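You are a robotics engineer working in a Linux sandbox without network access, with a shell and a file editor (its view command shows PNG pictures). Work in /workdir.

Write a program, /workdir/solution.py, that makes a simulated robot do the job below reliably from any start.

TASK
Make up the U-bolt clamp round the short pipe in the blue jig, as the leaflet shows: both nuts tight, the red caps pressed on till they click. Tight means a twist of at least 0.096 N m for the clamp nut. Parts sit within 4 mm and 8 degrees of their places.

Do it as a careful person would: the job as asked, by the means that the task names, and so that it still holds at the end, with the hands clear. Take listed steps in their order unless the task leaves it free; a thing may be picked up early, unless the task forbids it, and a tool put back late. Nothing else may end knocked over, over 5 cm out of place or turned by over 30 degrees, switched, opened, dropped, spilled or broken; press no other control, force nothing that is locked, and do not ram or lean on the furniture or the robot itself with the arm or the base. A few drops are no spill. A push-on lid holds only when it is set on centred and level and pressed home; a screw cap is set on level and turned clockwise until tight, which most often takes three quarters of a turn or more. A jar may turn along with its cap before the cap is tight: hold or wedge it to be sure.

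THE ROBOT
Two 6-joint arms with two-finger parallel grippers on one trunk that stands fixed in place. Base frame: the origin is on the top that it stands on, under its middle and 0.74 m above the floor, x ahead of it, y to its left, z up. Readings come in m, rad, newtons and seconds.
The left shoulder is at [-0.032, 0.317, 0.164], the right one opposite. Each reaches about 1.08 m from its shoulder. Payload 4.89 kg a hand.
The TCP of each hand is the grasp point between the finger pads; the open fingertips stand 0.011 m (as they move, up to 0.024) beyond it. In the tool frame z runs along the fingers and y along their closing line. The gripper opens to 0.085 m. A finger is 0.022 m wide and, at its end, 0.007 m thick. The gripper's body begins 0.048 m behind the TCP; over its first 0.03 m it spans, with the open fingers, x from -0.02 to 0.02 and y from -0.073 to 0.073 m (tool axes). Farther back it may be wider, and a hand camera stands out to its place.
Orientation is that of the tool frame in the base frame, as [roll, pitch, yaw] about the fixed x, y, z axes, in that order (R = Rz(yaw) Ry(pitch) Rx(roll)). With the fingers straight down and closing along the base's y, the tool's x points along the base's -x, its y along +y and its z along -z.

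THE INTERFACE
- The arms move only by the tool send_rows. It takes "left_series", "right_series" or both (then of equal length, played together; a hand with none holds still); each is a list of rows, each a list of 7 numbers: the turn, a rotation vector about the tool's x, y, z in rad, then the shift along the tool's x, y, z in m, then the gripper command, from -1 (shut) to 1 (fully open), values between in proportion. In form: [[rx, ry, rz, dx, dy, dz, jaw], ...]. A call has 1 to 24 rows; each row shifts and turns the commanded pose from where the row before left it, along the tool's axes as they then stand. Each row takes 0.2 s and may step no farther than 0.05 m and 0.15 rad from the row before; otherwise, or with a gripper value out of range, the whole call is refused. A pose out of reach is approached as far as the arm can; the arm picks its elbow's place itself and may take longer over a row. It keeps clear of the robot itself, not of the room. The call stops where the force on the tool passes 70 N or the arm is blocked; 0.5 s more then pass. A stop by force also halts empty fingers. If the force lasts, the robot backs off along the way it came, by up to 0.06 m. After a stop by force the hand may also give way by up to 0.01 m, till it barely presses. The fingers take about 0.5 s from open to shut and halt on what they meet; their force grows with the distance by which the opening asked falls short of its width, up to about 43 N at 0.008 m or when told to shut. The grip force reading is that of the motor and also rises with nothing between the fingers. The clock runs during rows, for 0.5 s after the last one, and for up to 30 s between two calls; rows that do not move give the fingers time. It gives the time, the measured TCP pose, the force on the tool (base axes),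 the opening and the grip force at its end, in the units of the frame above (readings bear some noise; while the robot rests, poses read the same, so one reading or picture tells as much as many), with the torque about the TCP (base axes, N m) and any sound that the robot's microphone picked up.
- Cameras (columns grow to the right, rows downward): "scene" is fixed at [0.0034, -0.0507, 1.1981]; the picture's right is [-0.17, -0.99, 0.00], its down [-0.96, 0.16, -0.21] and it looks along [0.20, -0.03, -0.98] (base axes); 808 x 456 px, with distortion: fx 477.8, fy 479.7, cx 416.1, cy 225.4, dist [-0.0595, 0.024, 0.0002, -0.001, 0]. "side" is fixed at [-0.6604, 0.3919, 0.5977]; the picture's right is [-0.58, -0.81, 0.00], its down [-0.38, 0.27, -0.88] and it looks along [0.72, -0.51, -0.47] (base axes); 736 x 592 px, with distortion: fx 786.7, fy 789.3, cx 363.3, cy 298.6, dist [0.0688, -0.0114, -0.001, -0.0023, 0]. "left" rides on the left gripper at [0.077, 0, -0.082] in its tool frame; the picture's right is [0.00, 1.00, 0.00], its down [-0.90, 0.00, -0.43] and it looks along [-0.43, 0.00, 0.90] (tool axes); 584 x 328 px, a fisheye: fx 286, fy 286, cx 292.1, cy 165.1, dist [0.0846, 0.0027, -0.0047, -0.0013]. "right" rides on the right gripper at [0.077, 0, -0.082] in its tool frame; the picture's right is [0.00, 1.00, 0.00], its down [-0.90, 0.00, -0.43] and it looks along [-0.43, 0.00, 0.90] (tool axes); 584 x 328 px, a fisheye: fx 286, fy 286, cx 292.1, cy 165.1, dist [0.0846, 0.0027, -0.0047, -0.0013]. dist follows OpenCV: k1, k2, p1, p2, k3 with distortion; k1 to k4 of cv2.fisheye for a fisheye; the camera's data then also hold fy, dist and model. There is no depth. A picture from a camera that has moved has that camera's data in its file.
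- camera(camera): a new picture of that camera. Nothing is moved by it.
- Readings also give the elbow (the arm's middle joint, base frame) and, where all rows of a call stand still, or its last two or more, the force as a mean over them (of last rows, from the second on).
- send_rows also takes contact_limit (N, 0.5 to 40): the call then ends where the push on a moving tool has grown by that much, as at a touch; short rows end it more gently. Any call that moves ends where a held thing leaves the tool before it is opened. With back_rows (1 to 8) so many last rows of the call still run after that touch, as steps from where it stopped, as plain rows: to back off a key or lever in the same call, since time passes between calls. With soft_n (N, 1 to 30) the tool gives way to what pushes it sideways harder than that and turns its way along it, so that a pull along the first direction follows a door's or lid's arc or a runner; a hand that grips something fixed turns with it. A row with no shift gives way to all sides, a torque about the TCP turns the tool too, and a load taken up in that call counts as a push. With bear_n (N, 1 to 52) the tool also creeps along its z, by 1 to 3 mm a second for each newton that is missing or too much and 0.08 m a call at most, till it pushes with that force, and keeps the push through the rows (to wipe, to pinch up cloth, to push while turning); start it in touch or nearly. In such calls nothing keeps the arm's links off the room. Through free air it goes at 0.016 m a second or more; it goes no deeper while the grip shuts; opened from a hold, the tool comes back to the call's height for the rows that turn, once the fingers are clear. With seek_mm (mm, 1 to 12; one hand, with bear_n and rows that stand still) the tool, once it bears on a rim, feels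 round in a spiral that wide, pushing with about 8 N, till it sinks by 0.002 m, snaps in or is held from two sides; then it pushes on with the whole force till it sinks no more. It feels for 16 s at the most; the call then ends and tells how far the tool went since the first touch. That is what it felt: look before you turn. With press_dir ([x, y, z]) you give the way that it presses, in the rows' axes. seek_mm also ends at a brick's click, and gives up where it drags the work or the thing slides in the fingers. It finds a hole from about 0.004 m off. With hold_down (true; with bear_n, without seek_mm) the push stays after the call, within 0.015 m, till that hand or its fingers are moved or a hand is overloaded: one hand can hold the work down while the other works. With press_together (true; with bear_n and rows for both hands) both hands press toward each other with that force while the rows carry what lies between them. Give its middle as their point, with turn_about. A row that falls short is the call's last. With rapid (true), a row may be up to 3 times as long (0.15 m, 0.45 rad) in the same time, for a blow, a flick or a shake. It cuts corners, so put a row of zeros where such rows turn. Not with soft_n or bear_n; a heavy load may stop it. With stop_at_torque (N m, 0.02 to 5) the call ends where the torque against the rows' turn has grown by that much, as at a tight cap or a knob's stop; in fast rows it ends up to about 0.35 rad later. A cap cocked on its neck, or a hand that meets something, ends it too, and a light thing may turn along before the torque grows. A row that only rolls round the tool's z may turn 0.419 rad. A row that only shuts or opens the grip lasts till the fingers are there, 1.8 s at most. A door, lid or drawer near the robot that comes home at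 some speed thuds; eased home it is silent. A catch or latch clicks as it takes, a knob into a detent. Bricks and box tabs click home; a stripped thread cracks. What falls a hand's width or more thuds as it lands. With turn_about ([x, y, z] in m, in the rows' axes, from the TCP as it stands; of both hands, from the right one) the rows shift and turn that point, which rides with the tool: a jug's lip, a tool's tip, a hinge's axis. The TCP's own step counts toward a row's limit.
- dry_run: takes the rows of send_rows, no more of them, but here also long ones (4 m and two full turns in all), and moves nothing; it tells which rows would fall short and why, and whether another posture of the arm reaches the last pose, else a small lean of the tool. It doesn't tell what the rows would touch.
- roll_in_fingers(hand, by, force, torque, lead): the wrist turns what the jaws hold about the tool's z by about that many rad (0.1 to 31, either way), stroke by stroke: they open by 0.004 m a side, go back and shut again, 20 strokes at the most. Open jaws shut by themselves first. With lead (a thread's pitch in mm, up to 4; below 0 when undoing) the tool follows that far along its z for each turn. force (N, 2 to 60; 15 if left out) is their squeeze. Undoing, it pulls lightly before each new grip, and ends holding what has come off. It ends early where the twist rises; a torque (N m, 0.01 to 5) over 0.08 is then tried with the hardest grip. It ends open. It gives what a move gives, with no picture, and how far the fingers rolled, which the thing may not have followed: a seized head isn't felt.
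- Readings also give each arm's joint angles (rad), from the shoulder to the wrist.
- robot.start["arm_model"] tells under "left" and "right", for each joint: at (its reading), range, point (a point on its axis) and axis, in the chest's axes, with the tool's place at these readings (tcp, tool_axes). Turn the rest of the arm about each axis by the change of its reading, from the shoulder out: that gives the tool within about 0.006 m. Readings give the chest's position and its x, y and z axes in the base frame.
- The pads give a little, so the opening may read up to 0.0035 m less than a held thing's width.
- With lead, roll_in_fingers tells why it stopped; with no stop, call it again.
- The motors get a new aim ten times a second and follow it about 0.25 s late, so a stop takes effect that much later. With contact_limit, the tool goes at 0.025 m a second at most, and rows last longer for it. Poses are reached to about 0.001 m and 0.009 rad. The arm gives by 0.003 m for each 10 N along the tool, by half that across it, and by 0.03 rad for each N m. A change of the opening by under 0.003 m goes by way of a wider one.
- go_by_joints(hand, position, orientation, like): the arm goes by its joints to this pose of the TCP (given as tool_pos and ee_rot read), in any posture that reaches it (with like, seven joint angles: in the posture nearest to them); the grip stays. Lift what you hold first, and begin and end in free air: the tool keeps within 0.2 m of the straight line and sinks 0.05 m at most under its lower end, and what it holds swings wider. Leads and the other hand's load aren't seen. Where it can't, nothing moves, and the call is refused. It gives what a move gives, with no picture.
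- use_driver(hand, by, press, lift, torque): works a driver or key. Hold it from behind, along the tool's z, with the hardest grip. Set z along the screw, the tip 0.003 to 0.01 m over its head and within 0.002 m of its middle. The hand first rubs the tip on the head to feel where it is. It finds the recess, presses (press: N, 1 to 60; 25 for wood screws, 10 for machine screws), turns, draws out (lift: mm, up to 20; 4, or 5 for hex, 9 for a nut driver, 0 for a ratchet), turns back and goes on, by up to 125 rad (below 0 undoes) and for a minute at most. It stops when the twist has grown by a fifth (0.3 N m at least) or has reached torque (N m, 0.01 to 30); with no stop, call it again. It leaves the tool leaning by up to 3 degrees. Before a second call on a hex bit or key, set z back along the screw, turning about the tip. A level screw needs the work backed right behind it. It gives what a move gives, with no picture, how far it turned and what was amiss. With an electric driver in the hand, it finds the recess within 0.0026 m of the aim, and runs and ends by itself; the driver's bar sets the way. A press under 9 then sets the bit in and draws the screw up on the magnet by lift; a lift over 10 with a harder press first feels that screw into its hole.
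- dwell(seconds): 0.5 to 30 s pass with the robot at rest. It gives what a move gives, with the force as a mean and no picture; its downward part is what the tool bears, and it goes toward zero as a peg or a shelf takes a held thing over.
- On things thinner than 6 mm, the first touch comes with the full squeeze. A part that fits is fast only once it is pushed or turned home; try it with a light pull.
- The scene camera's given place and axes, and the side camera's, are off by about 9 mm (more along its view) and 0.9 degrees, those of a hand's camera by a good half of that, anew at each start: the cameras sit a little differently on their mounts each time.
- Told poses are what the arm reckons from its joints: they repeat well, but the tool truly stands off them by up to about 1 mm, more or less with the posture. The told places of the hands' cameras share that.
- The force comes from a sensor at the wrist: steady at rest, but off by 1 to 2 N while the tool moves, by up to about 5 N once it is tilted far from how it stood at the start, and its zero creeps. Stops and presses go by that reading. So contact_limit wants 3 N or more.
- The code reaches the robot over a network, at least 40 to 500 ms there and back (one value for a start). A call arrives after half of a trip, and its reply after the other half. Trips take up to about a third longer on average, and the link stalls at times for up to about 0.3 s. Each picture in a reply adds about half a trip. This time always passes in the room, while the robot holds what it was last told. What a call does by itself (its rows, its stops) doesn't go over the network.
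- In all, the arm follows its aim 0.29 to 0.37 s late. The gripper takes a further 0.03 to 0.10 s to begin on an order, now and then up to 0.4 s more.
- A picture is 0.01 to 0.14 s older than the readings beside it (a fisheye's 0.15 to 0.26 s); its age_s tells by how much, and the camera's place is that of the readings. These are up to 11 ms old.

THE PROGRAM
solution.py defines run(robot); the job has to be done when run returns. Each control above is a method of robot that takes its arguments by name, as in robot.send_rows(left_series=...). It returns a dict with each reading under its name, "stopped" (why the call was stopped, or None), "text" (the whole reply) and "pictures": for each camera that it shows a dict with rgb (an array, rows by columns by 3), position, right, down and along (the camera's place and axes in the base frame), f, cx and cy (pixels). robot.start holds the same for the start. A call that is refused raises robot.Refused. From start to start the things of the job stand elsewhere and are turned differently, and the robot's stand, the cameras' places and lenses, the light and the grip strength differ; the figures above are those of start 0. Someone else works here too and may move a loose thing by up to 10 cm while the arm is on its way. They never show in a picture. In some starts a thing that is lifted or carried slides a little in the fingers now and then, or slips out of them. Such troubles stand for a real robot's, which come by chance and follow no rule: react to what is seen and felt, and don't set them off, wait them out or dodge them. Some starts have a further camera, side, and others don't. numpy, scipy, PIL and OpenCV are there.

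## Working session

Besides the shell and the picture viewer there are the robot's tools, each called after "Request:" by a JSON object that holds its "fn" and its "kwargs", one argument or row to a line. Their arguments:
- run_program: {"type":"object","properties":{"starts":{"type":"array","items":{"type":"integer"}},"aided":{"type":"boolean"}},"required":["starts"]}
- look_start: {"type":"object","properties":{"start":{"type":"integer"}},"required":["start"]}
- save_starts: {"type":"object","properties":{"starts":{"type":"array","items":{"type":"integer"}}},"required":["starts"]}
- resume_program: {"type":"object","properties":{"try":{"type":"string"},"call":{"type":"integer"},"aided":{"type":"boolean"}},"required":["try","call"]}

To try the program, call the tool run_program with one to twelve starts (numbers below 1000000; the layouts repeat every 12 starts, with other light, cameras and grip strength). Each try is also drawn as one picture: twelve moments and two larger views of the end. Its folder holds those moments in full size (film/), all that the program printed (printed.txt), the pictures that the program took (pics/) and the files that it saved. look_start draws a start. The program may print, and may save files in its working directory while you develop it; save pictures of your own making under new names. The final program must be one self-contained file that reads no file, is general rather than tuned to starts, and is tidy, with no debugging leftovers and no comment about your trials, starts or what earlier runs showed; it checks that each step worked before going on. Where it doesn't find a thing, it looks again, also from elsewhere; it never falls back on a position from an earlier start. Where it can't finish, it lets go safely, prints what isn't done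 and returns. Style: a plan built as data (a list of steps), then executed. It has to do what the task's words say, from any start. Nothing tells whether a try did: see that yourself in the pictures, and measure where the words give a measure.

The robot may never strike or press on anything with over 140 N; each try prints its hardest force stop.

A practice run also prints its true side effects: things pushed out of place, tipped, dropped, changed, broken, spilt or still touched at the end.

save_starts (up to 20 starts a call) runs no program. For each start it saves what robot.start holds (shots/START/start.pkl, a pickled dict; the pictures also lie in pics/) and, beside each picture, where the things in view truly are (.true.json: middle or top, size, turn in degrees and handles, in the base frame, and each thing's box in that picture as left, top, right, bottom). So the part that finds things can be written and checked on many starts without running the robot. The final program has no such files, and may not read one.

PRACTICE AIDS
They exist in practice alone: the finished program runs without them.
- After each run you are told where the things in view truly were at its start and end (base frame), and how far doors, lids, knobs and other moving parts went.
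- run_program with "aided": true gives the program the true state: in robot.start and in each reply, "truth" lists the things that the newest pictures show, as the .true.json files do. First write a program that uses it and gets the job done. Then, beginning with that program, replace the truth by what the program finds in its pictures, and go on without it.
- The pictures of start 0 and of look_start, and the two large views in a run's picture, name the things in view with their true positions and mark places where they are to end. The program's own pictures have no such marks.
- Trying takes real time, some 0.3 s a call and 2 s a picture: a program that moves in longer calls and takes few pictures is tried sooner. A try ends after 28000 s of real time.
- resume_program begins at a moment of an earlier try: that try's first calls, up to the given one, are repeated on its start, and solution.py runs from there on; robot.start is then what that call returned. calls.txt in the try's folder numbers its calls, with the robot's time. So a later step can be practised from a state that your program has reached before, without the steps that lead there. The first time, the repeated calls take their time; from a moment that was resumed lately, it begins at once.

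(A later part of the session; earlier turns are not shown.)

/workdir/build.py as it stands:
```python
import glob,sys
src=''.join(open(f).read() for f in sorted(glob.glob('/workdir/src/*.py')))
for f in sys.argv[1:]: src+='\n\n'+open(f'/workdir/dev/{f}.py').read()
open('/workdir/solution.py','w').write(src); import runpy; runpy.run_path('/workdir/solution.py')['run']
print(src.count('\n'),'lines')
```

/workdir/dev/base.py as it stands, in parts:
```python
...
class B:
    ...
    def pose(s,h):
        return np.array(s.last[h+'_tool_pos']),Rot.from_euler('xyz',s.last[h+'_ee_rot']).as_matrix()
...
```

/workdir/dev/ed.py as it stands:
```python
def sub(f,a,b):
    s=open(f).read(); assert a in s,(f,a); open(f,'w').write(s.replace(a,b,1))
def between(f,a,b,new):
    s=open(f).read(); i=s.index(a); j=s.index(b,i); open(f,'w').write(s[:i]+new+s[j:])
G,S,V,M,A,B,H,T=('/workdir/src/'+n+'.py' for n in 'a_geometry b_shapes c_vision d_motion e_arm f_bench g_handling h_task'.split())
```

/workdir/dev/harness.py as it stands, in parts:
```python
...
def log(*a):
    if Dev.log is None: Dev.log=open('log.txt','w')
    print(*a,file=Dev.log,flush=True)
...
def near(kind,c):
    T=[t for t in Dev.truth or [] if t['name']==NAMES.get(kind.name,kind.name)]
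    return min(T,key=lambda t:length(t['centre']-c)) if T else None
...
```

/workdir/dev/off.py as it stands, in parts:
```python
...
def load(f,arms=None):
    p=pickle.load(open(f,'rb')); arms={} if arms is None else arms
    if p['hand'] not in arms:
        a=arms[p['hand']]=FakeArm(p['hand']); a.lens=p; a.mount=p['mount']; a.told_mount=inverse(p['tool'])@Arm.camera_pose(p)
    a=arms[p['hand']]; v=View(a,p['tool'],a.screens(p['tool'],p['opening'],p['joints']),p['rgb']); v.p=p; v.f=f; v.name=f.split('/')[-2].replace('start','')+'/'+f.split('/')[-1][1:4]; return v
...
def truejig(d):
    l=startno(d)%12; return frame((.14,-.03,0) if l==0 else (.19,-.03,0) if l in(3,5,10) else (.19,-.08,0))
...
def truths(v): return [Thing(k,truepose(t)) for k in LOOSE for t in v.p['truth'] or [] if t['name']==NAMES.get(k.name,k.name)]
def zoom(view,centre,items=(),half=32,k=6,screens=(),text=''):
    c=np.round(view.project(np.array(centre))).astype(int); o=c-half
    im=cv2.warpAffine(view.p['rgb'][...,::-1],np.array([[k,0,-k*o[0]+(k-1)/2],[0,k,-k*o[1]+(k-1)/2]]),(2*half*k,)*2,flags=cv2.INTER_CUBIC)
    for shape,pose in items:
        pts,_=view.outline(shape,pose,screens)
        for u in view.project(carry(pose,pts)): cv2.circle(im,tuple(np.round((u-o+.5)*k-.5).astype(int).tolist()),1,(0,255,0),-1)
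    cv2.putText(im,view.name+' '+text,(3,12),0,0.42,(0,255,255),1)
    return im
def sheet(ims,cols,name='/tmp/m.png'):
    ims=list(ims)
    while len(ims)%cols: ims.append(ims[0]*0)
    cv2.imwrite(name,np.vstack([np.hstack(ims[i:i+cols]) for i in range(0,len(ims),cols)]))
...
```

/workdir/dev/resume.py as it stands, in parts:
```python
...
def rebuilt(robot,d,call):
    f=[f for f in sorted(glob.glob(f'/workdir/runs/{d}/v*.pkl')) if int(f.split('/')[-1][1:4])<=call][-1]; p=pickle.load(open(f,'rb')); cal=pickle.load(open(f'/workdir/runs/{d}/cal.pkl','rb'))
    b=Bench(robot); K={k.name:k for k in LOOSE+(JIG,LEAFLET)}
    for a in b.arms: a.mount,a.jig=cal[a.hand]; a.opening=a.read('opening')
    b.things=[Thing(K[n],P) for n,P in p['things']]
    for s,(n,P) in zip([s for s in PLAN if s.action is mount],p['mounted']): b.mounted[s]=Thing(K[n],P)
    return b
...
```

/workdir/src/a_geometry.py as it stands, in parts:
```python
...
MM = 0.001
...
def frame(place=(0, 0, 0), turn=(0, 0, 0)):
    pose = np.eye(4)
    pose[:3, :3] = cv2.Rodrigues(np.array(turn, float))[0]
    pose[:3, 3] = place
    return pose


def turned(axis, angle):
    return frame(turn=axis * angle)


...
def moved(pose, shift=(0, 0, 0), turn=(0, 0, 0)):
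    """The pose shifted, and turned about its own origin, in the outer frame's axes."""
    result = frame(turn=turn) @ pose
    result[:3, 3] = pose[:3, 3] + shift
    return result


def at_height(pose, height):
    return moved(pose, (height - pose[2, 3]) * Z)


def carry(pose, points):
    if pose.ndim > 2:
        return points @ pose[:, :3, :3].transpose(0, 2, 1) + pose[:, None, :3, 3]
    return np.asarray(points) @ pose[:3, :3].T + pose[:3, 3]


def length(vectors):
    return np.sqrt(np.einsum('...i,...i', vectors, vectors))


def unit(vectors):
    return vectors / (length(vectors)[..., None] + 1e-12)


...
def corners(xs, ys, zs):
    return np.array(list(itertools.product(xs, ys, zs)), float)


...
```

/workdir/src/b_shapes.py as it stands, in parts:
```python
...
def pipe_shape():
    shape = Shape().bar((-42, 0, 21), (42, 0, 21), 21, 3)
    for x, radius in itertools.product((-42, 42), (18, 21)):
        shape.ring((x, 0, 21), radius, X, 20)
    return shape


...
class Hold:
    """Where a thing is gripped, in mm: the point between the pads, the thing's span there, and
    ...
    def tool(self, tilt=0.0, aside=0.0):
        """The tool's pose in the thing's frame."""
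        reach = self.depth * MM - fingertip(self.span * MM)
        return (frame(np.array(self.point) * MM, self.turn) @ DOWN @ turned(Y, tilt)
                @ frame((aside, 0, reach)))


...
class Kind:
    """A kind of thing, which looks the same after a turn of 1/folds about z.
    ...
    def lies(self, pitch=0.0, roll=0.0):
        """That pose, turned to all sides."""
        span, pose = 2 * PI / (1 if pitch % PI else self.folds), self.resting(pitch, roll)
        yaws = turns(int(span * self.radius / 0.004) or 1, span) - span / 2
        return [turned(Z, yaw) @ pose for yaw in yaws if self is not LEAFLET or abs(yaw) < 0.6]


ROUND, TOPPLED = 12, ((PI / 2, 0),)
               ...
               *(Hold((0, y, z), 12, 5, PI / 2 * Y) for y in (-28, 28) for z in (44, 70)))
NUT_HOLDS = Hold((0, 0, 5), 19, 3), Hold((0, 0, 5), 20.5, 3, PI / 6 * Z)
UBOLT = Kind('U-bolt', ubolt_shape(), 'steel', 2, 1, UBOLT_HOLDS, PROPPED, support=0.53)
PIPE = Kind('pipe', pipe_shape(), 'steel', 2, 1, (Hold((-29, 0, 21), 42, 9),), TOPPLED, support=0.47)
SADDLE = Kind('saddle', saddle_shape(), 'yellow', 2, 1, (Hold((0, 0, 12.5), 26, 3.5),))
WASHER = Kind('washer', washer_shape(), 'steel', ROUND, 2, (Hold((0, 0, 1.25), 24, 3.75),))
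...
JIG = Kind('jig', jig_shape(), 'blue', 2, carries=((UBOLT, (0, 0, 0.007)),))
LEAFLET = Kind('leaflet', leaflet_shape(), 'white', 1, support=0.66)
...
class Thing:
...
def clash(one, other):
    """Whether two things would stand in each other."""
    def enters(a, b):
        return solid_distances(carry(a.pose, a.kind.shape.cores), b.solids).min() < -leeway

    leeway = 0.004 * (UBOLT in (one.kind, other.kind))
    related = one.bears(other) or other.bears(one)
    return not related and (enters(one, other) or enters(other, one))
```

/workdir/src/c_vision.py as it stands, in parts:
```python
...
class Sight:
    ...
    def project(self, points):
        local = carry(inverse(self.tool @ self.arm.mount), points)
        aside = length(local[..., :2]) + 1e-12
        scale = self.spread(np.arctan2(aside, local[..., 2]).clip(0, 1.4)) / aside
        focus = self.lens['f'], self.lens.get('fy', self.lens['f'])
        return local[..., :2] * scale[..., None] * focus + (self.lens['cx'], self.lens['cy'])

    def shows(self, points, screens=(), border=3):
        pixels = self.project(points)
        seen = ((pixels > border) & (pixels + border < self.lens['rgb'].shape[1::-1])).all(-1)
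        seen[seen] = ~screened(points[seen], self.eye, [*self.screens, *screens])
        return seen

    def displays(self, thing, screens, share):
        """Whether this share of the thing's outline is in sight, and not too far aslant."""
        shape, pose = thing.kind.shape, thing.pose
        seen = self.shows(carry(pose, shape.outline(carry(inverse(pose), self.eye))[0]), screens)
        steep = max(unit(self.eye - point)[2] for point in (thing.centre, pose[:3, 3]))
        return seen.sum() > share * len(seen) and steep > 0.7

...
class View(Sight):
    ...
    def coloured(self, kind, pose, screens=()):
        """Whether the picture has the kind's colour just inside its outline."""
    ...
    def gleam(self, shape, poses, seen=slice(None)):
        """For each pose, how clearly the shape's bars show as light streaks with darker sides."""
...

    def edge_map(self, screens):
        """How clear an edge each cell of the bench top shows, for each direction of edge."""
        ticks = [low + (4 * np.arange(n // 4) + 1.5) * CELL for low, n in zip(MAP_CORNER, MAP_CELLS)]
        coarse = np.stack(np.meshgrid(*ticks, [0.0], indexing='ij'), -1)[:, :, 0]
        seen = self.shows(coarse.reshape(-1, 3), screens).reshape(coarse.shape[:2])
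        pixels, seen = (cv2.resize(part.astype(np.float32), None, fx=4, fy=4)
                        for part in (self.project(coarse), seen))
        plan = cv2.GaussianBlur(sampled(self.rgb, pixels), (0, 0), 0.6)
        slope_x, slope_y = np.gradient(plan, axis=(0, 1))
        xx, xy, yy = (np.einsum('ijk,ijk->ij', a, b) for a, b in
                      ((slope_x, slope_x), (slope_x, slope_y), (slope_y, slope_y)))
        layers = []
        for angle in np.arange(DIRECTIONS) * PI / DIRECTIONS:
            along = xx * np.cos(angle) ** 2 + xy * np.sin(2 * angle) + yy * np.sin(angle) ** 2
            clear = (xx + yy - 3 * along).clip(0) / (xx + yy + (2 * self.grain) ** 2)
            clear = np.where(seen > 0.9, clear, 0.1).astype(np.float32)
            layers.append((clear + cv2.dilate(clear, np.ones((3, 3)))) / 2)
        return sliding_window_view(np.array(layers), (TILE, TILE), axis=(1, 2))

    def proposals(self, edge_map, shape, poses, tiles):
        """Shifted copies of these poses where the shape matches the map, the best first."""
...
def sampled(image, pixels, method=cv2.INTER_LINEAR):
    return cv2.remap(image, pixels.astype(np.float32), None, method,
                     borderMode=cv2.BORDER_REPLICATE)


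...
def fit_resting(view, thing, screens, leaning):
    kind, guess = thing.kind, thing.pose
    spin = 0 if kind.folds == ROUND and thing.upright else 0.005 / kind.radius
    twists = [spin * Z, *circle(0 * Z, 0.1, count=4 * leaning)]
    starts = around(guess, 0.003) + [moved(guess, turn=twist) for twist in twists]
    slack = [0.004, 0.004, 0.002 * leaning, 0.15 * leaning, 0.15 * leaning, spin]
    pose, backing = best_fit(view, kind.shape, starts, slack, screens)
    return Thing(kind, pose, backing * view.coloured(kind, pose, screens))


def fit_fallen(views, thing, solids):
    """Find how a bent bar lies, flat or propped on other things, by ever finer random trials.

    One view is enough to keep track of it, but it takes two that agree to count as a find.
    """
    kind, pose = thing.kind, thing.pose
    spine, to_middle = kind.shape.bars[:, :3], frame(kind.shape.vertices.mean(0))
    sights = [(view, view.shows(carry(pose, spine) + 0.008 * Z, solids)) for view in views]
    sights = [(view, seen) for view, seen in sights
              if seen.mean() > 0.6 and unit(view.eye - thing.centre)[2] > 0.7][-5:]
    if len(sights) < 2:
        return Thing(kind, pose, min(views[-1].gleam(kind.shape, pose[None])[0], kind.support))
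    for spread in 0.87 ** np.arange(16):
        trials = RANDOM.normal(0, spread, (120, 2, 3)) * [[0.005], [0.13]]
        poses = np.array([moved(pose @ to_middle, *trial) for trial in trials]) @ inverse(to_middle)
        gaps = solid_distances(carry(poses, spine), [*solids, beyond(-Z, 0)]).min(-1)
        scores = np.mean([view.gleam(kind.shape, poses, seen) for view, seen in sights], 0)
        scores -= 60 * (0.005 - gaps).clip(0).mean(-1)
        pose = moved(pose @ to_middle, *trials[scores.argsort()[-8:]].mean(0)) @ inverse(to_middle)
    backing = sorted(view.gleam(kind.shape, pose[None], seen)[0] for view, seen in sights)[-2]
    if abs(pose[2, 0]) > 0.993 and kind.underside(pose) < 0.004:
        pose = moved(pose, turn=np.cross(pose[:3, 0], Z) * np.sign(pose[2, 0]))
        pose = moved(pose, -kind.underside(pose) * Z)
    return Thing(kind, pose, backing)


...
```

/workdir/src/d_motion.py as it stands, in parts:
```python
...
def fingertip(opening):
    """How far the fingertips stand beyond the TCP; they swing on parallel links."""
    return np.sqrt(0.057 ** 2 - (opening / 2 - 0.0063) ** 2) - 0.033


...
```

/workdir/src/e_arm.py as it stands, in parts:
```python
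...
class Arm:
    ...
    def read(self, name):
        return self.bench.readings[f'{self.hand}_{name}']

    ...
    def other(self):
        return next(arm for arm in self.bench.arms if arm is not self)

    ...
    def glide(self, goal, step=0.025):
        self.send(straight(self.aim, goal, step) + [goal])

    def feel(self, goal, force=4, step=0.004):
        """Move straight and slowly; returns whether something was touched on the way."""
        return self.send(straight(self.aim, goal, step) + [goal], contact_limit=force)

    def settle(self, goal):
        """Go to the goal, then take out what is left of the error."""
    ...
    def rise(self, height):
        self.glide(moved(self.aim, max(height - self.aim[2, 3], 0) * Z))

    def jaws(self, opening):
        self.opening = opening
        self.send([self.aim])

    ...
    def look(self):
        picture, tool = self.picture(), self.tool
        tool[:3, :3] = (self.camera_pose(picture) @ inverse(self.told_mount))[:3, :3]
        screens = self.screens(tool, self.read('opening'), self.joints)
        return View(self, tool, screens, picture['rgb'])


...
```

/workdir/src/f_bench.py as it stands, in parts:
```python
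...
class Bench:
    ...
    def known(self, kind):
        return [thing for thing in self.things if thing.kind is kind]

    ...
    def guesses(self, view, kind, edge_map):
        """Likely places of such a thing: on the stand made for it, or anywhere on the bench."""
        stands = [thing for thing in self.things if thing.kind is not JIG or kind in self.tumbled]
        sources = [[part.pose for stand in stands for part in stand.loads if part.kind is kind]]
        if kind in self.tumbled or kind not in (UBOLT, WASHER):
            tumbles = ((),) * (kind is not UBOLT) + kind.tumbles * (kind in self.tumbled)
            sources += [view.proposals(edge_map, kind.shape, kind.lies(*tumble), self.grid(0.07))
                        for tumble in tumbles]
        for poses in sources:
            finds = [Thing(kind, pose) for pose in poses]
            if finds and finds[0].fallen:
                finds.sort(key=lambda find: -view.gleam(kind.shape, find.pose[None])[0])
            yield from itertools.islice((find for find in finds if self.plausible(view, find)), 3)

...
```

```bash
cd /workdir && for s in 31 40; do echo == $s; sed -n '/STEP lay the pipe/,$p' runs/031_start$s/log.txt | grep "GRASP\|SETBACK\|DROP\| pipe \[\|LOWER\|jaws<pick" | cut -c1-120 | head -42; done
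```

```text
== 31
GRASP pipe left 0 plain roomy [278.  19.  34.] [-0.  0. -1.]
    keep v83 pipe [277.3  -8.9] 0.48 err 1.3
    keep v85 pipe [277.3  -9.1] 0.13 err 29.8
    scan v85 pipe [302.8   7.4] 0.53 err 1.4
SETBACK the pipe is not where it was seen
GRASP pipe left 0 plain roomy [307.  36.  34.] [-0.  0. -1.]
    keep v91 pipe [302.9   6.9] 0.58 err 0.9
    keep v93 pipe [303.1   7. ] 0.55 err 1.0
#100 jaws<pick_up<pick_up l 184.7 cpu37 [307.9  35.8  34.1] F [1.5, 0.0, 1.1] op 0.042 38.4  
DROP pipe [ 65.  59. 157.]
SETBACK the pipe slipped out of the fingers
    scan v109 pipe [126.6 -84.7] 0.40 err 265.9
    scan v130 pipe [-42.4 235.3] 0.44 err 456.6
    scan v133 pipe [342.1  38. ] 0.42 err 24.9
    scan v133 pipe [338.  103.1] 0.42 err 77.3
    scan v136 pipe [ -42.4 -290.6] 0.41 err 519.8
    scan v136 pipe [ -46.8 -202.7] 0.44 err 474.4
    scan v143 pipe [-38.7 403.2] 0.40 err 549.8
    scan v143 pipe [-38.7 414.6] 0.42 err 557.6
    scan v147 pipe [ 298.4 -503.7] 0.42 err 539.0
SETBACK no pipe is to be seen
    scan v159 pipe [127.7 -78.4] 0.42 err 262.2
    scan v167 pipe [232.3 101. ] 0.41 err 150.9
    scan v170 pipe [ 292.5 -504. ] 0.44 err 540.0
    scan v187 pipe [ 289.1 -208.2] 0.50 err 251.3
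SETBACK neither hand can get at the pipe
    scan v204 pipe [342.3  71.3] 0.47 err 46.7
    scan v204 pipe [231.5 110.3] 0.41 err 156.2
    scan v207 pipe [ -43.6 -291.4] 0.40 err 521.3
    scan v207 pipe [ -43.8 -203.4] 0.43 err 472.1
    scan v210 pipe [ 297.1 -503.8] 0.42 err 539.2
    scan v219 pipe [-38.7 410.2] 0.41 err 554.6
SETBACK no pipe is to be seen
    scan v234 pipe [ -45.3 -203.2] 0.44 err 473.3
    scan v246 pipe [341.5  72.7] 0.50 err 48.4
    scan v246 pipe [231.7 108.9] 0.40 err 155.2
SETBACK neither hand can get at the pipe
    scan v248 pipe [342.2  71.7] 0.46 err 47.1
    scan v260 pipe [339.3 105.2] 0.45 err 78.9
    scan v260 pipe [332.3  40.9] 0.41 err 35.1
    scan v285 pipe [ 289.5 -503. ] 0.44 err 539.4
    scan v288 pipe [ -24.5 -485.1] 0.60 err 647.2
== 40
GRASP pipe right 0 plain roomy [133. 123.  34.] [-0.  0. -1.]
    keep v90 pipe [107.8 106.5] 0.65 err 0.5
    keep v92 pipe [108.3 107. ] 0.65 err 0.3
#97 jaws<pick_up<pick_up r 184.1 cpu36 [133.4 122.2  34. ] F [0.1, 0.0, 0.5] op 0.042 40.7  
SETBACK the pipe slipped out of the fingers
    scan v102 pipe [104.3  98.7] 0.52 err 8.4
    scan v102 pipe [ 95.5 112.7] 0.44 err 8.1
    scan v102 pipe [120.4 109. ] 0.41 err 20.7
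    scan v102 pipe [113.7 124. ] 0.52 err 22.6
SETBACK neither hand can get at the pipe
    scan v104 pipe [105.   98.1] 0.53 err 9.3
    scan v104 pipe [ 95.3 113.4] 0.46 err 8.7
    scan v104 pipe [113.6 123.8] 0.59 err 22.4
GRASP pipe right 0 relay roomy [120. 124.  25.] [-0.71 -0.   -0.71]
    keep v109 pipe [114.3 120.5] 0.16 err 20.4
    scan v109 pipe [ 97.3 111.7] 0.46 err 6.3
    scan v109 pipe [100.9 105.7] 0.64 err 1.0
SETBACK the pipe is not where it was seen
GRASP pipe right 0 plain roomy [125. 122.  34.] [-0.  0. -1.]
    keep v114 pipe [100.7 105.6] 0.67 err 0.8
    keep v116 pipe [101.  106.2] 0.69 err 1.1
#123 jaws<pick_up<pick_up r 224.5 cpu46 [125.5 122.2  33.9] F [-0.2, -0.7, 0.0] op 0.042 40.9  
DROP pipe [ 29.  30. 156.]
SETBACK the pipe slipped out of the fingers
    scan v132 pipe [232.2  11.3] 0.42 err 604.0
    scan v140 pipe [229.9 182.2] 0.41 err 645.7
    scan v144 pipe [-39.6 421.8] 0.44 err 585.8
    scan v150 pipe [ 292.1 -171.8] 0.42 err 667.8
    scan v153 pipe [204.4  13.4] 0.42 err 576.6
    scan v165 pipe [212.5 186.7] 0.42 err 631.4
SETBACK no pipe is to be seen
    scan v186 pipe [-39.5 422.5] 0.44 err 586.4
    scan v198 pipe [191.8  12.9] 0.41 err 564.1
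    scan v209 pipe [238.4 203.3] 0.48 err 661.8
GRASP pipe right 0 plain roomy [235. 175.  34.] [ 0. -0. -1.]
    keep v215 pipe [243.1 204.5] 0.13 err 666.5
    scan v215 pipe [192.1  24.4] 0.48 err 566.0
    scan v215 pipe [206.9  27.6] 0.43 err 581.2
SETBACK the pipe is not where it was seen
GRASP pipe right 0 relay roomy [161.  25.  34.] [ 0.2  -0.   -0.98]
    keep v221 pipe [193.1  22.5] 0.23 err 566.7
SETBACK the pipe is not where it was seen
```

```bash
cd /workdir && sed -n '/STEP put on the left washer/,$p' runs/031_start44/log.txt | grep "GRASP\|SETBACK\|DROP\| washer \[\|LOWER\|jaws<pick\|STEP" | cut -c1-130 | head -70
```

```text
STEP put on the left washer #197
GRASP washer left 0 plain roomy [ 249. -282.   47.] [ 0.  0. -1.]
    keep v250 washer [ 250.8 -281.9] 0.95 err 1.2
    keep v250 washer [ 264.4 -336.4] 0.94 err 0.6
    keep v252 washer [ 250.8 -281.7] 0.94 err 1.1
#259 jaws<pick_up<pick_up l 420.3 cpu52 [ 251.1 -282.2   47.5] F [0.3, 0.4, 0.5] op 0.024 31.4  
DROP washer [  43. -107.  157.]
SETBACK the washer slipped out of the fingers
GRASP washer left 0 plain roomy [ 264. -336.   47.] [ 0.  0. -1.]
    keep v269 washer [ 264.5 -335.9] 0.95 err 0.5
    scan v269 washer [ 238.4 -217.5] 0.76 err 0.8
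    keep v271 washer [ 264.4 -336. ] 0.94 err 0.4
    keep v271 washer [ 238.7 -217.5] 0.80 err 0.6
#278 jaws<pick_up<pick_up l 446.9 cpu52 [ 265.  -335.5   47.7] F [-0.8, 0.2, 0.2] op 0.024 33.2  
    LOWER washer left 2.2
STEP put on the right washer #291
GRASP washer left 0 plain roomy [ 239. -218.   24.] [ 0.  0. -1.]
    keep v296 washer [ 238.5 -217.8] 0.86 err 0.9
    keep v298 washer [ 238.9 -217.5] 0.78 err 0.5
#305 jaws<pick_up<pick_up l 488.0 cpu53 [ 239.2 -217.9   24.5] F [0.4, -0.3, 0.4] op 0.0127 0.0  
SETBACK the fingers did not close squarely on the washer
    scan v310 washer [ 333.5 -202.5] 0.45 err 2.6
    scan v314 washer [ 336.4 -203. ] 0.87 err 0.4
GRASP washer left 0 plain tight [ 336. -203.   24.] [ 0.  0. -1.]
    keep v319 washer [ 335.8 -202.9] 0.86 err 0.2
    keep v321 washer [ 336.2 -202.6] 0.86 err 0.4
#325 jaws<pick_up<pick_up l 528.1 cpu56 [ 336.7 -203.1   26.5] F [-0.6, 1.4, 7.1] op 0.0132 0.1  
SETBACK the fingers did not close squarely on the washer
    scan v329 washer [ 335.  -209.5] 0.91 err 0.5
GRASP washer left 0 plain tight [ 335. -210.   24.] [ 0. -0. -1.]
    keep v334 washer [ 335.4 -209.5] 0.94 err 0.6
    keep v336 washer [ 335.5 -209.6] 0.93 err 0.7
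#340 jaws<pick_up<pick_up l 554.9 cpu59 [ 335.4 -210.    26.7] F [0.0, 1.0, 4.2] op 0.0127 0.1  
SETBACK the fingers did not close squarely on the washer
    scan v345 washer [ 341.3 -216.7] 0.69 err 0.8
GRASP washer left 0 plain tight [ 341. -217.   24.] [-0.  0. -1.]
    keep v351 washer [ 341.2 -216.2] 0.82 err 0.3
    keep v353 washer [ 341.7 -215.7] 0.85 err 0.8
#360 jaws<pick_up<pick_up l 587.9 cpu62 [ 342.5 -215.3   26.6] F [-0.5, 0.9, 4.8] op 0.0127 0.1  
SETBACK the fingers did not close squarely on the washer
    scan v366 washer [ 341.5 -216.7] 0.77 err 0.9
GRASP washer left 0 plain tight [ 342. -217.   24.] [-0.  0. -1.]
    keep v372 washer [ 341.4 -216. ] 0.85 err 0.4
    keep v374 washer [ 341.6 -216.1] 0.87 err 0.6
#379 jaws<pick_up<pick_up l 623.7 cpu64 [ 341.8 -216.6   26.8] F [0.5, 1.0, 1.0] op 0.0124 0.1 stopped in row 1 (left hand): the h
SETBACK stopped in row 1 (left hand): the held thing left the tool; the commanded pose is now the measured one
GRASP washer left 0 relay tight [ 340. -217.   27.] [ 0.37  0.1  -0.92]
    keep v387 washer [ 343.1 -218.5] 0.33 err 4.6
    scan v387 washer [ 343.9 -223.9] 0.81 err 0.9
SETBACK the washer is not where it was seen
GRASP washer left 0 plain tight [ 344. -224.   24.] [-0.  0. -1.]
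    keep v395 washer [ 343.4 -223.8] 0.87 err 1.0
    keep v397 washer [ 343.8 -223.5] 0.92 err 0.5
#404 jaws<pick_up<pick_up l 663.0 cpu65 [ 344.4 -223.2   26.6] F [0.4, 2.4, 5.9] op 0.0127 0.5  
SETBACK the fingers did not close squarely on the washer
    scan v410 washer [ 342.9 -221.7] 0.75 err 0.7
GRASP washer left 0 relay tight [ 341. -222.   27.] [ 0.37  0.1  -0.92]
    keep v414 washer [ 343. -221.] 0.75 err 0.0
    keep v416 washer [ 342.9 -221.2] 0.89 err 0.2
#423 jaws<pick_up<pick_up l 695.4 cpu68 [ 341.9 -221.    26.7] F [-0.6, -0.5, -1.7] op 0.0232 27.8  
DROP washer [ 121. -113.  149.]
SETBACK the washer slipped out of the fingers
STEP let go #427
```

```bash
cd /workdir && for r in 015_start28 015_start31 017_start21 017_start28; do echo == $r; grep -B4 -A3 "not where it was seen" runs/$r/log.txt | grep -v "^#" | cut -c1-120; done; echo; grep -A9 "keep v83 pipe" runs/031_start31/log.txt | cut -c1-140; echo; sed -n '/STEP lay the pipe/,/STEP put on the left washer/p' runs/031_start44/log.txt | grep "GRASP\|SETBACK\|DROP\|scan.* pipe \[\|scan.* saddle \[\|LOWER" | cut -c1-120; grep -A3 "^#97 " runs/031_start40/log.txt | cut -c1-150
```

```text
== 015_start28
    keep v70 pipe [111.  106.5] 0.11 err 68.0
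    scan v70 pipe [118.8 175.2] 0.54 err 1.2
SETBACK the pipe is not where it was seen
GRASP pipe right plain roomy [117. 146.  34.] [ 0. -0. -1.]
== 015_start31
    keep v283 cap [ 115.8 -303.1] 0.70 err 1.0
    keep v283 nut [ -17.8 -179.9] 0.45 err 1.9
    scan v283 nut [ -18.1 -180.3] 0.42 err 2.3
SETBACK the nut is not where it was seen
    keep v285 cap [ 116.9 -302.9] 0.80 err 1.4
== 017_start21
    keep v72 saddle [319.6 186.8] 0.95 err 0.6
    keep v72 pipe [316.8 294.9] 0.09 err 93.0
SETBACK the pipe is not where it was seen
== 017_start28
    keep v365 washer board [ 228.6 -356.4] 0.93 err 1.5
    keep v367 cap [ 252.1 -178. ] 0.00 err 86.2
SETBACK the cap is not where it was seen
GRASP cap left plain roomy [ 165. -217.   27.] [-0.  0. -1.]

    keep v83 pipe [277.3  -8.9] 0.48 err 1.3
    keep v83 holder [286.4 116.9] 0.95 err 1.9
#84 feel<pick_up<pick_up l 162.0 cpu36 [279.   19.9  78. ] F [-0.1, 0.0, 0.8] op 0.0592 0.2  
#85 look pick_up<pick_up<pick_up
    keep v85 pipe [277.3  -9.1] 0.13 err 29.8
    scan v85 pipe [302.8   7.4] 0.53 err 1.4
SETBACK the pipe is not where it was seen
#86 jaws<release<back_off l 164.0 cpu37 [279.   19.9  78. ] F [0.1, -0.1, 1.1] op 0.0592 0.1  
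#87 glide<rise<back_off l 165.7 cpu37 [278.6  19.8 148.9] F [0.4, -0.1, -0.1] op 0.0592 0.0  
#88 jaws<may_descend<choose_grasp l 166.8 cpu37 [278.6  19.8 148.9] F [0.4, 0.2, 0.1] op 0.0592 0.1  

GRASP pipe right 0 plain roomy [273.  30.  34.] [ 0.  0. -1.]
DROP pipe [ 65.  84. 158.]
SETBACK the pipe slipped out of the fingers
    scan v120 pipe [272.8  -0.3] 0.58 err 0.3
GRASP pipe right 0 plain tight [298. -15.  34.] [ 0.  0. -1.]
    LOWER pipe left 0.1
GRASP saddle right 0 plain roomy [ 59. 253.  33.] [ 0.  0. -1.]
DROP saddle [ 18. 112. 179.]
SETBACK the saddle slipped out of the fingers
    scan v173 saddle [203.9 143. ] 0.93 err 1.0
    scan v173 saddle [207.8 183.7] 0.41 err 39.9
GRASP saddle right 0 plain tight [204. 143.  33.] [-0. -0. -1.]
    LOWER saddle left 0.0
#97 jaws<pick_up<pick_up r 184.1 cpu36 [133.4 122.2  34. ] F [0.1, 0.0, 0.5] op 0.042 40.7  
#98 glide<pick_up<pick_up r 185.9 cpu36 [134.1 121.9  54.5] F [-0.2, -0.1, -3.0] op 0.042 40.5  
#99 glide<rise<pick_up r 187.9 cpu36 [133.3 121.7 155.8] F [0.1, 0.1, -0.5] op 0.0312 0.2 stopped in row 6 (right hand): the held thing left the tool;
SETBACK the pipe slipped out of the fingers
```

```bash
cd /workdir && export OMP_NUM_THREADS=1 && cat > /tmp/sv.py <<'E'
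exec(open('/workdir/dev/off.py').read())
ims=[]
for a in sys.argv[1:]:
    d,n=a.split(':'); v=load(glob.glob(f'/workdir/runs/{d}/v{int(n):03d}*')[0]); ims.append(v.p['rgb'][...,::-1].copy())
sheet(ims,2)
E
python /tmp/sv.py 031_start31:83 031_start31:85 031_start31:133 031_start40:102
```

```text
(no output)
```

View /tmp/m.png

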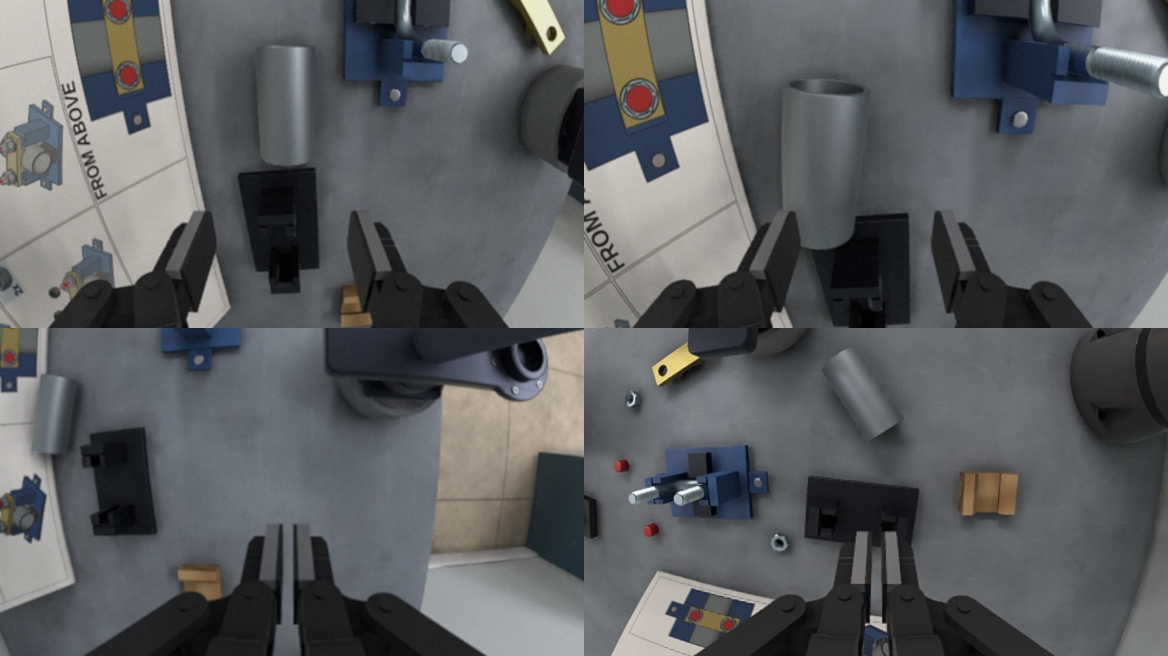

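```bash
cd /workdir && export OMP_NUM_THREADS=1 && cat > /tmp/pg.py <<'E'
exec(open('/workdir/dev/off.py').read())
def prof(v,pose,screens):
    b=PIPE.shape.bars[:28]; pts=carry(pose,b[:,:3]); seen=v.shows(pts+.021*unit(v.eye-pts),screens); pts=pts[seen]
    if not len(pts): return np.ones(13)
    ac=unit(np.cross(pose[:3,0],v.eye-pts))
    return np.array([sampled(v.rgb,v.project(pts+a*MM*ac)[None])[0,:,:2].mean(-1)+8 for a in np.linspace(-18,18,13)])
out=[]
for d in sorted(glob.glob('/workdir/runs/01[347]_*')+glob.glob('/workdir/runs/03[01]_*')+glob.glob('/workdir/runs/02[48]_*'))[int(sys.argv[1])::2]:
    arms={}; J=Thing(JIG,truejig(d)); grid=J.pose[:3,3]+corners(np.arange(-.24+.035,.33,.07),np.arange(-.45+.035,.52,.07),[0])
    fs=[f for f in sorted(glob.glob(d+'/v*.pkl')) if any(k in f for k in('search','pick_up'))]
    if not os.path.exists(d+'/cal.pkl'): continue
    cal=pickle.load(open(d+'/cal.pkl','rb')); n=0
    for f in fs:
        v=load(f,arms)
        if v.tool[2,3]>.3 or any(k=='pipe' for k,_ in v.p.get('mounted',[])): continue
        n+=1
        if n>(30 if '031_' in d else 10): break
        v.arm.mount=cal[v.arm.hand][0]; T=[t for t in truths(v) if t.kind is PIPE]
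        em=v.edge_map(())
        for k,p in enumerate(itertools.islice((p for p in v.proposals(em,PIPE.shape,PIPE.lies(),grid) if v.displays(Thing(PIPE,p),J.solids,.78) and v.coloured(PIPE,p)),4)):
            r=fit_resting(v,Thing(PIPE,p),J.solids,False)
            err=length(r.pose[:2,3]-T[0].pose[:2,3]) if T else 1
            out.append((v.name,k,err,r.support,prof(v,r.pose,J.solids),prof(v,p,J.solids)))
pickle.dump(out,open(f'/tmp/pg{sys.argv[1]}.pkl','wb'))
E
(python /tmp/pg.py 0 & python /tmp/pg.py 1; wait); cat > /tmp/pg2.py <<'E'
import pickle,numpy as np
np.set_printoptions(precision=2,suppress=True,linewidth=200)
O=[o for i in (0,1) for o in pickle.load(open(f'/tmp/pg{i}.pkl','rb')) if o[4].ndim==2 and o[5].ndim==2]
def g(L,mid):
    c=np.log(mid(L)/L[[0,-1]].max(0)).clip(-.05); return (c/(abs(c)+.15)).mean()
T=[o for o in O if o[2]<.003]; N=[o for o in O if .005<o[2]<.05 and o[3]>.35]; F=[o for o in O if o[2]>.05 and o[3]>.33]
print(len(T),len(N),len(F)); q=[0,2,10,50,90,98,100]
print('support',np.percentile([o[3] for o in T],q),np.percentile([o[3] for o in N],q),np.percentile([o[3] for o in F],q))
for name,mid in dict(mean=lambda L:L[[4,6,8]].mean(0),min=lambda L:L[[4,6,8]].min(0),wide=lambda L:L[[3,6,9]].mean(0)).items():
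    print(name,*[np.percentile([g(o[j],mid) for o in S],q) for S,j in ((T,4),(T,5),(N,4),(F,4))])
E
python /tmp/pg2.py
```

```text
113 102 631
support [0.29 0.35 0.49 0.63 0.77 0.81 0.84] [0.35 0.36 0.37 0.44 0.56 0.61 0.69] [0.33 0.33 0.35 0.41 0.54 0.63 0.76]
mean [-0.25 -0.25 -0.13  0.52  0.73  0.76  0.78] [-0.25 -0.25 -0.25  0.37  0.7   0.76  0.78] [-0.25 -0.25 -0.25 -0.22  0.48  0.73  0.84] [-0.25 -0.25 -0.25 -0.11  0.1   0.34  0.49]
min [-0.25 -0.25 -0.22  0.29  0.59  0.72  0.73] [-0.25 -0.25 -0.25  0.05  0.56  0.63  0.72] [-0.25 -0.25 -0.25 -0.25  0.21  0.55  0.8 ] [-0.25 -0.25 -0.25 -0.19 -0.03  0.17  0.39]
wide [-0.25 -0.25 -0.16  0.51  0.7   0.73  0.75] [-0.25 -0.25 -0.25  0.39  0.67  0.74  0.75] [-0.25 -0.25 -0.25 -0.23  0.49  0.69  0.81] [-0.25 -0.25 -0.25 -0.13  0.07  0.31  0.58]
```

```bash
cd /workdir && export OMP_NUM_THREADS=1 && cat >> /tmp/pg2.py <<'E'
mid=lambda L:L[[4,6,8]].mean(0)
low=[o for o in T if g(o[4],mid)<.2]
print([o[0] for o in low])
print([(o[0],round(o[3],2),round(g(o[4],mid),2)) for o in sorted(F,key=lambda o:-o[3]-.4*g(o[4],mid))[:8]])
exec(open('/workdir/dev/off.py').read())
ims=[]
for o in low[::2][:10]+T[::11][:10]:
    d,n=o[0].split('/'); v=load(glob.glob(f"/workdir/runs/{d.replace('_','_start')}/v{n}*")[0]); t=[t for t in truths(v) if t.kind is PIPE][0]
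    ims.append(zoom(v,t.centre,half=100,k=1,text=f'{o[3]:.2f} {g(o[4],mid):.2f}'))
sheet(ims,5)
E
python /tmp/pg2.py | tail -2 | sed 's/np.float[0-9]*//g'
```

```text
['013_20/049', '013_22/044', '014_26/034', '014_26/034', '014_28/048', '017_23/038', '017_23/056', '017_23/056', '017_23/060', '024_27/034', '024_27/038', '024_27/053', '028_38/049', '031_31/085', '031_31/093', '031_31/156', '024_26/034', '024_31/038', '030_27/045', '030_27/045', '030_27/050', '030_27/068']
[('031_40/172', (0.76), (-0.15)), ('024_22/038', (0.7), (-0.0)), ('030_22/052', (0.69), (-0.03)), ('013_22/052', (0.69), (-0.09)), ('030_27/068', (0.65), (-0.01)), ('017_28/040', (0.65), (-0.01)), ('028_38/049', (0.65), (-0.01)), ('024_31/042', (0.6), (0.11))]
```

View /tmp/m.png

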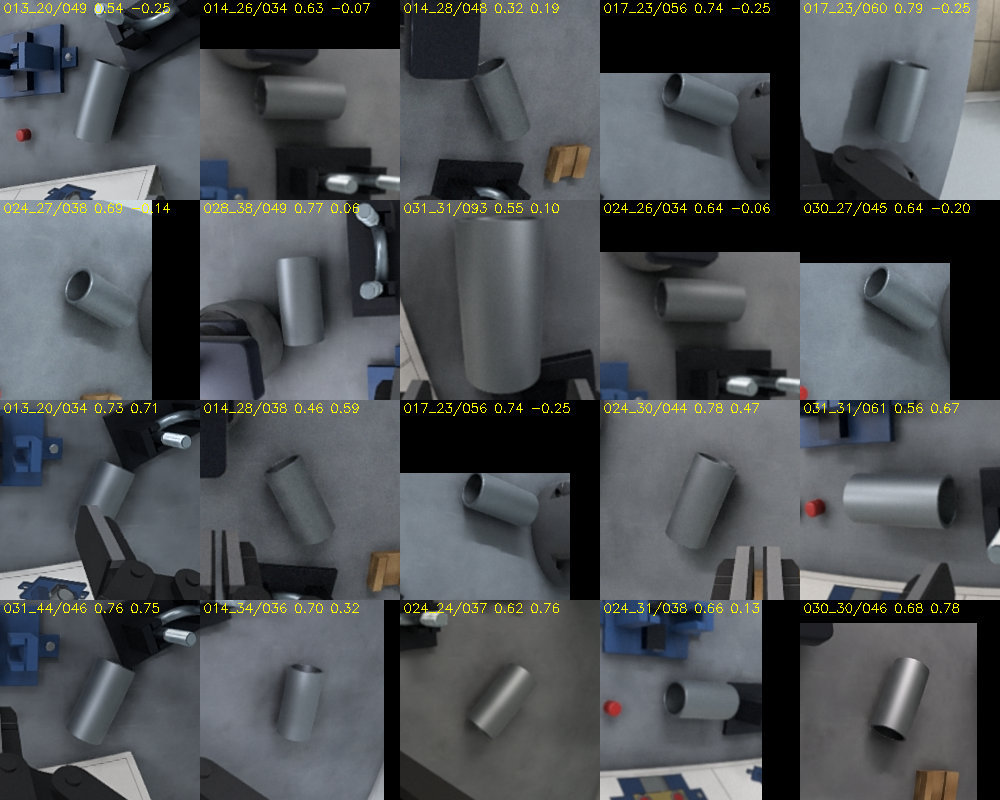

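```bash
cd /workdir && cat > /tmp/pg3.py <<'E'
import pickle,numpy as np
np.set_printoptions(precision=2,suppress=True,linewidth=200)
O=[o for i in (0,1) for o in pickle.load(open(f'/tmp/pg{i}.pkl','rb')) if o[4].ndim==2 and o[5].ndim==2]
T=[o for o in O if o[2]<.003]; N=[o for o in O if .005<o[2]<.05 and o[3]>.35]; F=[o for o in O if o[2]>.05 and o[3]>.35]; q=[0,2,10,50,90,98,100]
def conc(L): return np.percentile(np.log(L[3:10].mean(0)/L[[0,-1]].mean(0)),25)
def r2(L,deg=6,floor=.03):
    G=np.log(L); x=np.linspace(-1,1,13); p=np.polyval(np.polyfit(x,G.mean(1),deg),x) if deg else G.mean(1)
    return p.var()/(p.var()+4*(G-p[:,None]).var()+floor**2)
def both(L): return r2(L,0)*(conc(L)>0.03)
def peak(L):
    G=np.log(L); c=(G[2:11].max(0)-G[[0,-1]].max(0)); return np.percentile(c,25)
for name,f in dict(conc=conc,peak=peak,r2=r2,r20=lambda L:r2(L,0),r24=lambda L:r2(L,4),both=both).items():
    print(name,*[np.percentile([f(o[j]) for o in S],q) for S,j in ((T,4),(T,5),(N,4),(F,4))])
print()
for name,f in dict(r20=lambda L:r2(L,0),r24=lambda L:r2(L,4),both=both).items():
    print(name,*[np.percentile([np.sqrt(f(o[4])*o[3]) for o in S],q) for S in (T,N,F)])
E
python /tmp/pg3.py
```

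```text
conc [-0.17 -0.04  0.06  0.26  0.51  0.65  0.68] [-0.17 -0.09  0.04  0.22  0.45  0.53  0.68] [-0.6  -0.56 -0.37 -0.01  0.29  0.59  0.72] [-1.47 -1.02 -0.54 -0.05  0.04  0.15  0.53]
peak [-0.29 -0.13 -0.03  0.26  0.65  0.81  0.85] [-0.37 -0.21 -0.04  0.19  0.6   0.72  0.87] [-0.34 -0.3  -0.21 -0.03  0.31  0.75  0.91] [-0.77 -0.62 -0.3  -0.01  0.02  0.23  0.66]
r2 [0.   0.02 0.07 0.55 0.91 0.95 0.97] [0.   0.02 0.07 0.49 0.88 0.93 0.94] [0.   0.01 0.05 0.42 0.83 0.9  0.92] [0.   0.   0.   0.03 0.31 0.51 0.81]
r20 [0.   0.02 0.07 0.55 0.92 0.96 0.97] [0.   0.02 0.07 0.5  0.89 0.93 0.94] [0.   0.01 0.05 0.44 0.86 0.9  0.92] [0.   0.   0.   0.03 0.35 0.56 0.81]
r24 [0.   0.02 0.07 0.55 0.83 0.85 0.88] [0.   0.02 0.07 0.47 0.83 0.86 0.89] [0.   0.01 0.05 0.39 0.77 0.89 0.9 ] [0.   0.   0.   0.03 0.27 0.49 0.8 ]
both [0.   0.   0.04 0.55 0.92 0.96 0.97] [0.   0.   0.02 0.46 0.88 0.93 0.94] [0.   0.   0.   0.   0.7  0.89 0.9 ] [0.   0.   0.   0.   0.03 0.41 0.81]

r20 [0.03 0.1  0.2  0.6  0.81 0.88 0.89] [0.02 0.08 0.14 0.43 0.63 0.67 0.74] [0.   0.01 0.05 0.12 0.38 0.5  0.63]
r24 [0.03 0.1  0.2  0.58 0.75 0.82 0.84] [0.02 0.08 0.13 0.41 0.6  0.65 0.73] [0.   0.01 0.04 0.11 0.34 0.47 0.56]
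both [0.   0.   0.12 0.58 0.8  0.88 0.89] [0.   0.   0.   0.   0.55 0.62 0.66] [0.   0.   0.   0.   0.11 0.41 0.56]
```

```bash
cd /workdir && python - <<'E'
exec(open('/workdir/dev/ed.py').read())
sub(V,"""    def edge_map(self, screens):""",'''    def likeness(self, thing):
        """How well the shading fits a thing whose edges alone would not tell it, up to 1."""
        if thing.fallen:
            return self.gleam(UBOLT.shape, thing.pose[None])[0]
        if thing.kind is not PIPE:
            return 1.0
        spine, axis = carry(thing.pose, PIPE.shape.bars[:, :3]), thing.pose[:3, 0]
        across = unit(np.cross(axis, self.eye - spine)) * PIPE.width / 2
        skin = np.array([spine + np.sin(angle) * across + np.cos(angle) * np.cross(across, axis)
                         for angle in (-1, 1, -0.4, 0, 0.4)])
        light = sampled(self.rgb, self.project(skin)).mean(-1) + 8
        bulge = np.percentile(np.log(light[2:].mean(0) / light[:2].mean(0)), 25)
        return np.clip(0.55 + 3 * bulge, 0.5, 1)

    def edge_map(self, screens):''')
sub(V,"    return Thing(kind, pose, backing * view.coloured(kind, pose, screens))",
"""    backing *= view.coloured(kind, pose, screens) * view.likeness(Thing(kind, pose))
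    return Thing(kind, pose, backing)""")
sub(V,"min(views[-1].gleam(kind.shape, pose[None])[0], kind.support)","min(views[-1].likeness(thing), kind.support)")
sub(B,"""            finds = [Thing(kind, pose) for pose in poses]
            if finds and finds[0].fallen:
                finds.sort(key=lambda find: -view.gleam(kind.shape, find.pose[None])[0])
""","""            finds = sorted((Thing(kind, pose) for pose in poses), key=view.likeness, reverse=True)
""")
sub(S,"PIPE = Kind('pipe', pipe_shape(), 'steel', 2, 1, (Hold((-29, 0, 21), 42, 9),), TOPPLED, support=0.47)",
"PIPE = Kind('pipe', pipe_shape(), 'steel', 2, 1, PIPE_HOLDS, support=0.45)")
sub(S,"NUT_HOLDS =","""PIPE_HOLDS = (Hold((-29, 0, 21), 42, 9),
              *(Hold((x, 0, 21), 42, 5, lean * X) for x in (-29, 0) for lean in (-0.35, 0, 0.35)))
NUT_HOLDS =""")
sub(S,"""    leeway = 0.004 * (UBOLT in (one.kind, other.kind))
""","""    leeway = max({UBOLT: 0.004, LEAFLET: 0.025}.get(thing.kind, 0) for thing in (one, other))
""")
E
grep "^#29[89]\|^#30[0-5]" runs/031_start44/log.txt | cut -c1-120
cat > dev/case.py <<'E'
# practice: ways of taking a washer that lies flat on the bench
def run(robot):
    b=rebuilt(robot,'031_start44',303); a=b.working_arm; w=b.known(WASHER)[0]; R=a.tool
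    for name,gap,tilt,stages in [('light',.0005,0,(.025,.020)),('light2',.0005,0,(.021,)),('staged',.0005,0,(.0245,.021,.013)),('low',-.0005,0,(.013,)),('lowlight',-.0005,0,(.020,)),('tilt',.0005,.39,(.013,)),('tiltlight',.0005,.39,(.020,))]:
        a.opening=.033; a.glide(at_height(moved(R,w.pose[:3,3]-R[:3,3]),.07)); v=a.look(); t=near(WASHER,w.centre); w.pose[:2,3]=t['centre'][:2]
        g=moved(R,w.pose[:3,3]-R[:3,3])@turned(Y,tilt); g=at_height(g,gap+.011*abs(np.sin(tilt)))@frame(-fingertip(.024)*Z)@frame(.006*X*(tilt>0))
        a.settle(moved(g,.02*Z)); a.feel(g); out=[]
        try:
            for s in stages: a.jaws(s); out.append((a.read('opening'),a.read('grasp_force'),round(a.tool[2,3]*1000,1),a.read('contact_force')[2]))
            a.glide(moved(g,.02*Z),.006); out.append(a.read('opening')); a.glide(moved(g,.001*Z),.006)
        except Setback as e: out.append('left')
        print(name,str(out).replace('np.float64','')); a.jaws(.033); a.rise(.07)
E
python build.py harness resume
```

```text
#298 look pick_up<pick_up<pick_up
#299 feel<pick_up<pick_up l 478.7 cpu53 [ 239.1 -217.1   70.1] F [0.0, -0.5, 0.0] op 0.0408 0.0  
#300 glide<settle<settle l 480.1 cpu53 [ 239.1 -217.    65. ] F [-0.4, 0.4, -0.2] op 0.0408 0.1  
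#301 glide<settle<settle l 481.3 cpu53 [ 239.1 -217.1   65.1] F [-0.8, 0.6, -0.2] op 0.0408 0.2  
#302 glide<settle<settle l 482.5 cpu53 [ 238.9 -218.1   63.9] F [-0.2, 1.2, 0.6] op 0.0408 0.0  
#303 glide<settle<settle l 483.8 cpu53 [ 239.  -218.1   64. ] F [0.1, 0.8, 0.3] op 0.0408 0.0  
#304 feel<pick_up<pick_up l 486.8 cpu53 [ 239.2 -217.9   24.6] F [0.7, -0.5, 0.4] op 0.0408 0.0  
#305 jaws<pick_up<pick_up l 488.0 cpu53 [ 239.2 -217.9   24.5] F [0.4, -0.3, 0.4] op 0.0127 0.0  
1894 lines
```

Request:
{"fn": "resume_program", "kwargs": {
  "try": "031_start44",
  "call": 303,
  "aided": true
}}

```text
start 44: the program ran to its end; ended at 592 s after 79 calls; force stops 0; side effects: none; picture: runs/032_start44/film.png
truly, at the start (base frame, m): u-bolt middle [0.157, 0.113, 0.051], turned -63.0 degrees; short pipe middle [0.245, 0.042, 0.021], turned -111.0 degrees; saddle middle [0.06, 0.255, 0.008], turned 143.0 degrees; clamp washer middle [0.25, -0.281, 0.027], turned -76.0 degrees; clamp washer middle [0.264, -0.336, 0.027], turned -76.0 degrees; clamp nut middle [0.088, -0.069, 0.005], turned -13.0 degrees; red thread cap middle [0.154, -0.219, 0.008], turned 162.0 degrees; clamp nut middle [0.052, -0.273, 0.005], turned 147.0 degrees; red thread cap middle [0.282, -0.094, 0.008], turned 164.0 degrees; leaflet middle [0.446, -0.094, 0.133], turned -81.0 degrees; rack post middle [0.261, -0.664, 0.128], turned -90.0 degrees
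truly, at the end (base frame, m): u-bolt middle [0.19, -0.08, 0.051], turned -91.0 degrees; short pipe middle [0.19, -0.08, 0.042], turned -91.0 degrees; saddle middle [0.19, -0.08, 0.063], turned -90.0 degrees; clamp washer middle [0.333, -0.216, 0.001], turned -63.0 degrees; clamp washer middle [0.19, -0.053, 0.074], turned -72.0 degrees; clamp nut middle [0.088, -0.069, 0.005], turned -13.0 degrees; red thread cap middle [0.154, -0.219, 0.008], turned 162.0 degrees; clamp nut middle [0.052, -0.273, 0.005], turned 147.0 degrees; red thread cap middle [0.282, -0.094, 0.008], turned 164.0 degrees; washer board middle [0.257, -0.309, 0.015], turned -76.0 degrees; leaflet middle [0.477, -0.093, 0.133], turned -83.0 degrees; black holder middle [0.158, 0.113, 0.026], turned -63.0 degrees
light [(0.0248, 0.0, (24.1), -0.2), (0.0197, 0.0, (24.3), 0.5), 0.0197]
light2 [(0.0208, 0.4, (26.2), 2.3), 0.0208]
staged [(0.0248, 0.0, (24.5), 0.1), (0.0213, 0.7, (26.1), 3.9), (0.0124, 0.1, (26.5), 5.4), 0.0127]
low [(0.0124, 0.1, (26.4), 6.5), 0.0124]
lowlight [(0.02, 1.9, (26.6), 6.0), 0.0197]
tilt [(0.0135, 0.1, (28.8), 2.6), 0.0135]
tiltlight [(0.0205, 0.1, (28.8), 0.6), 0.0205]
```

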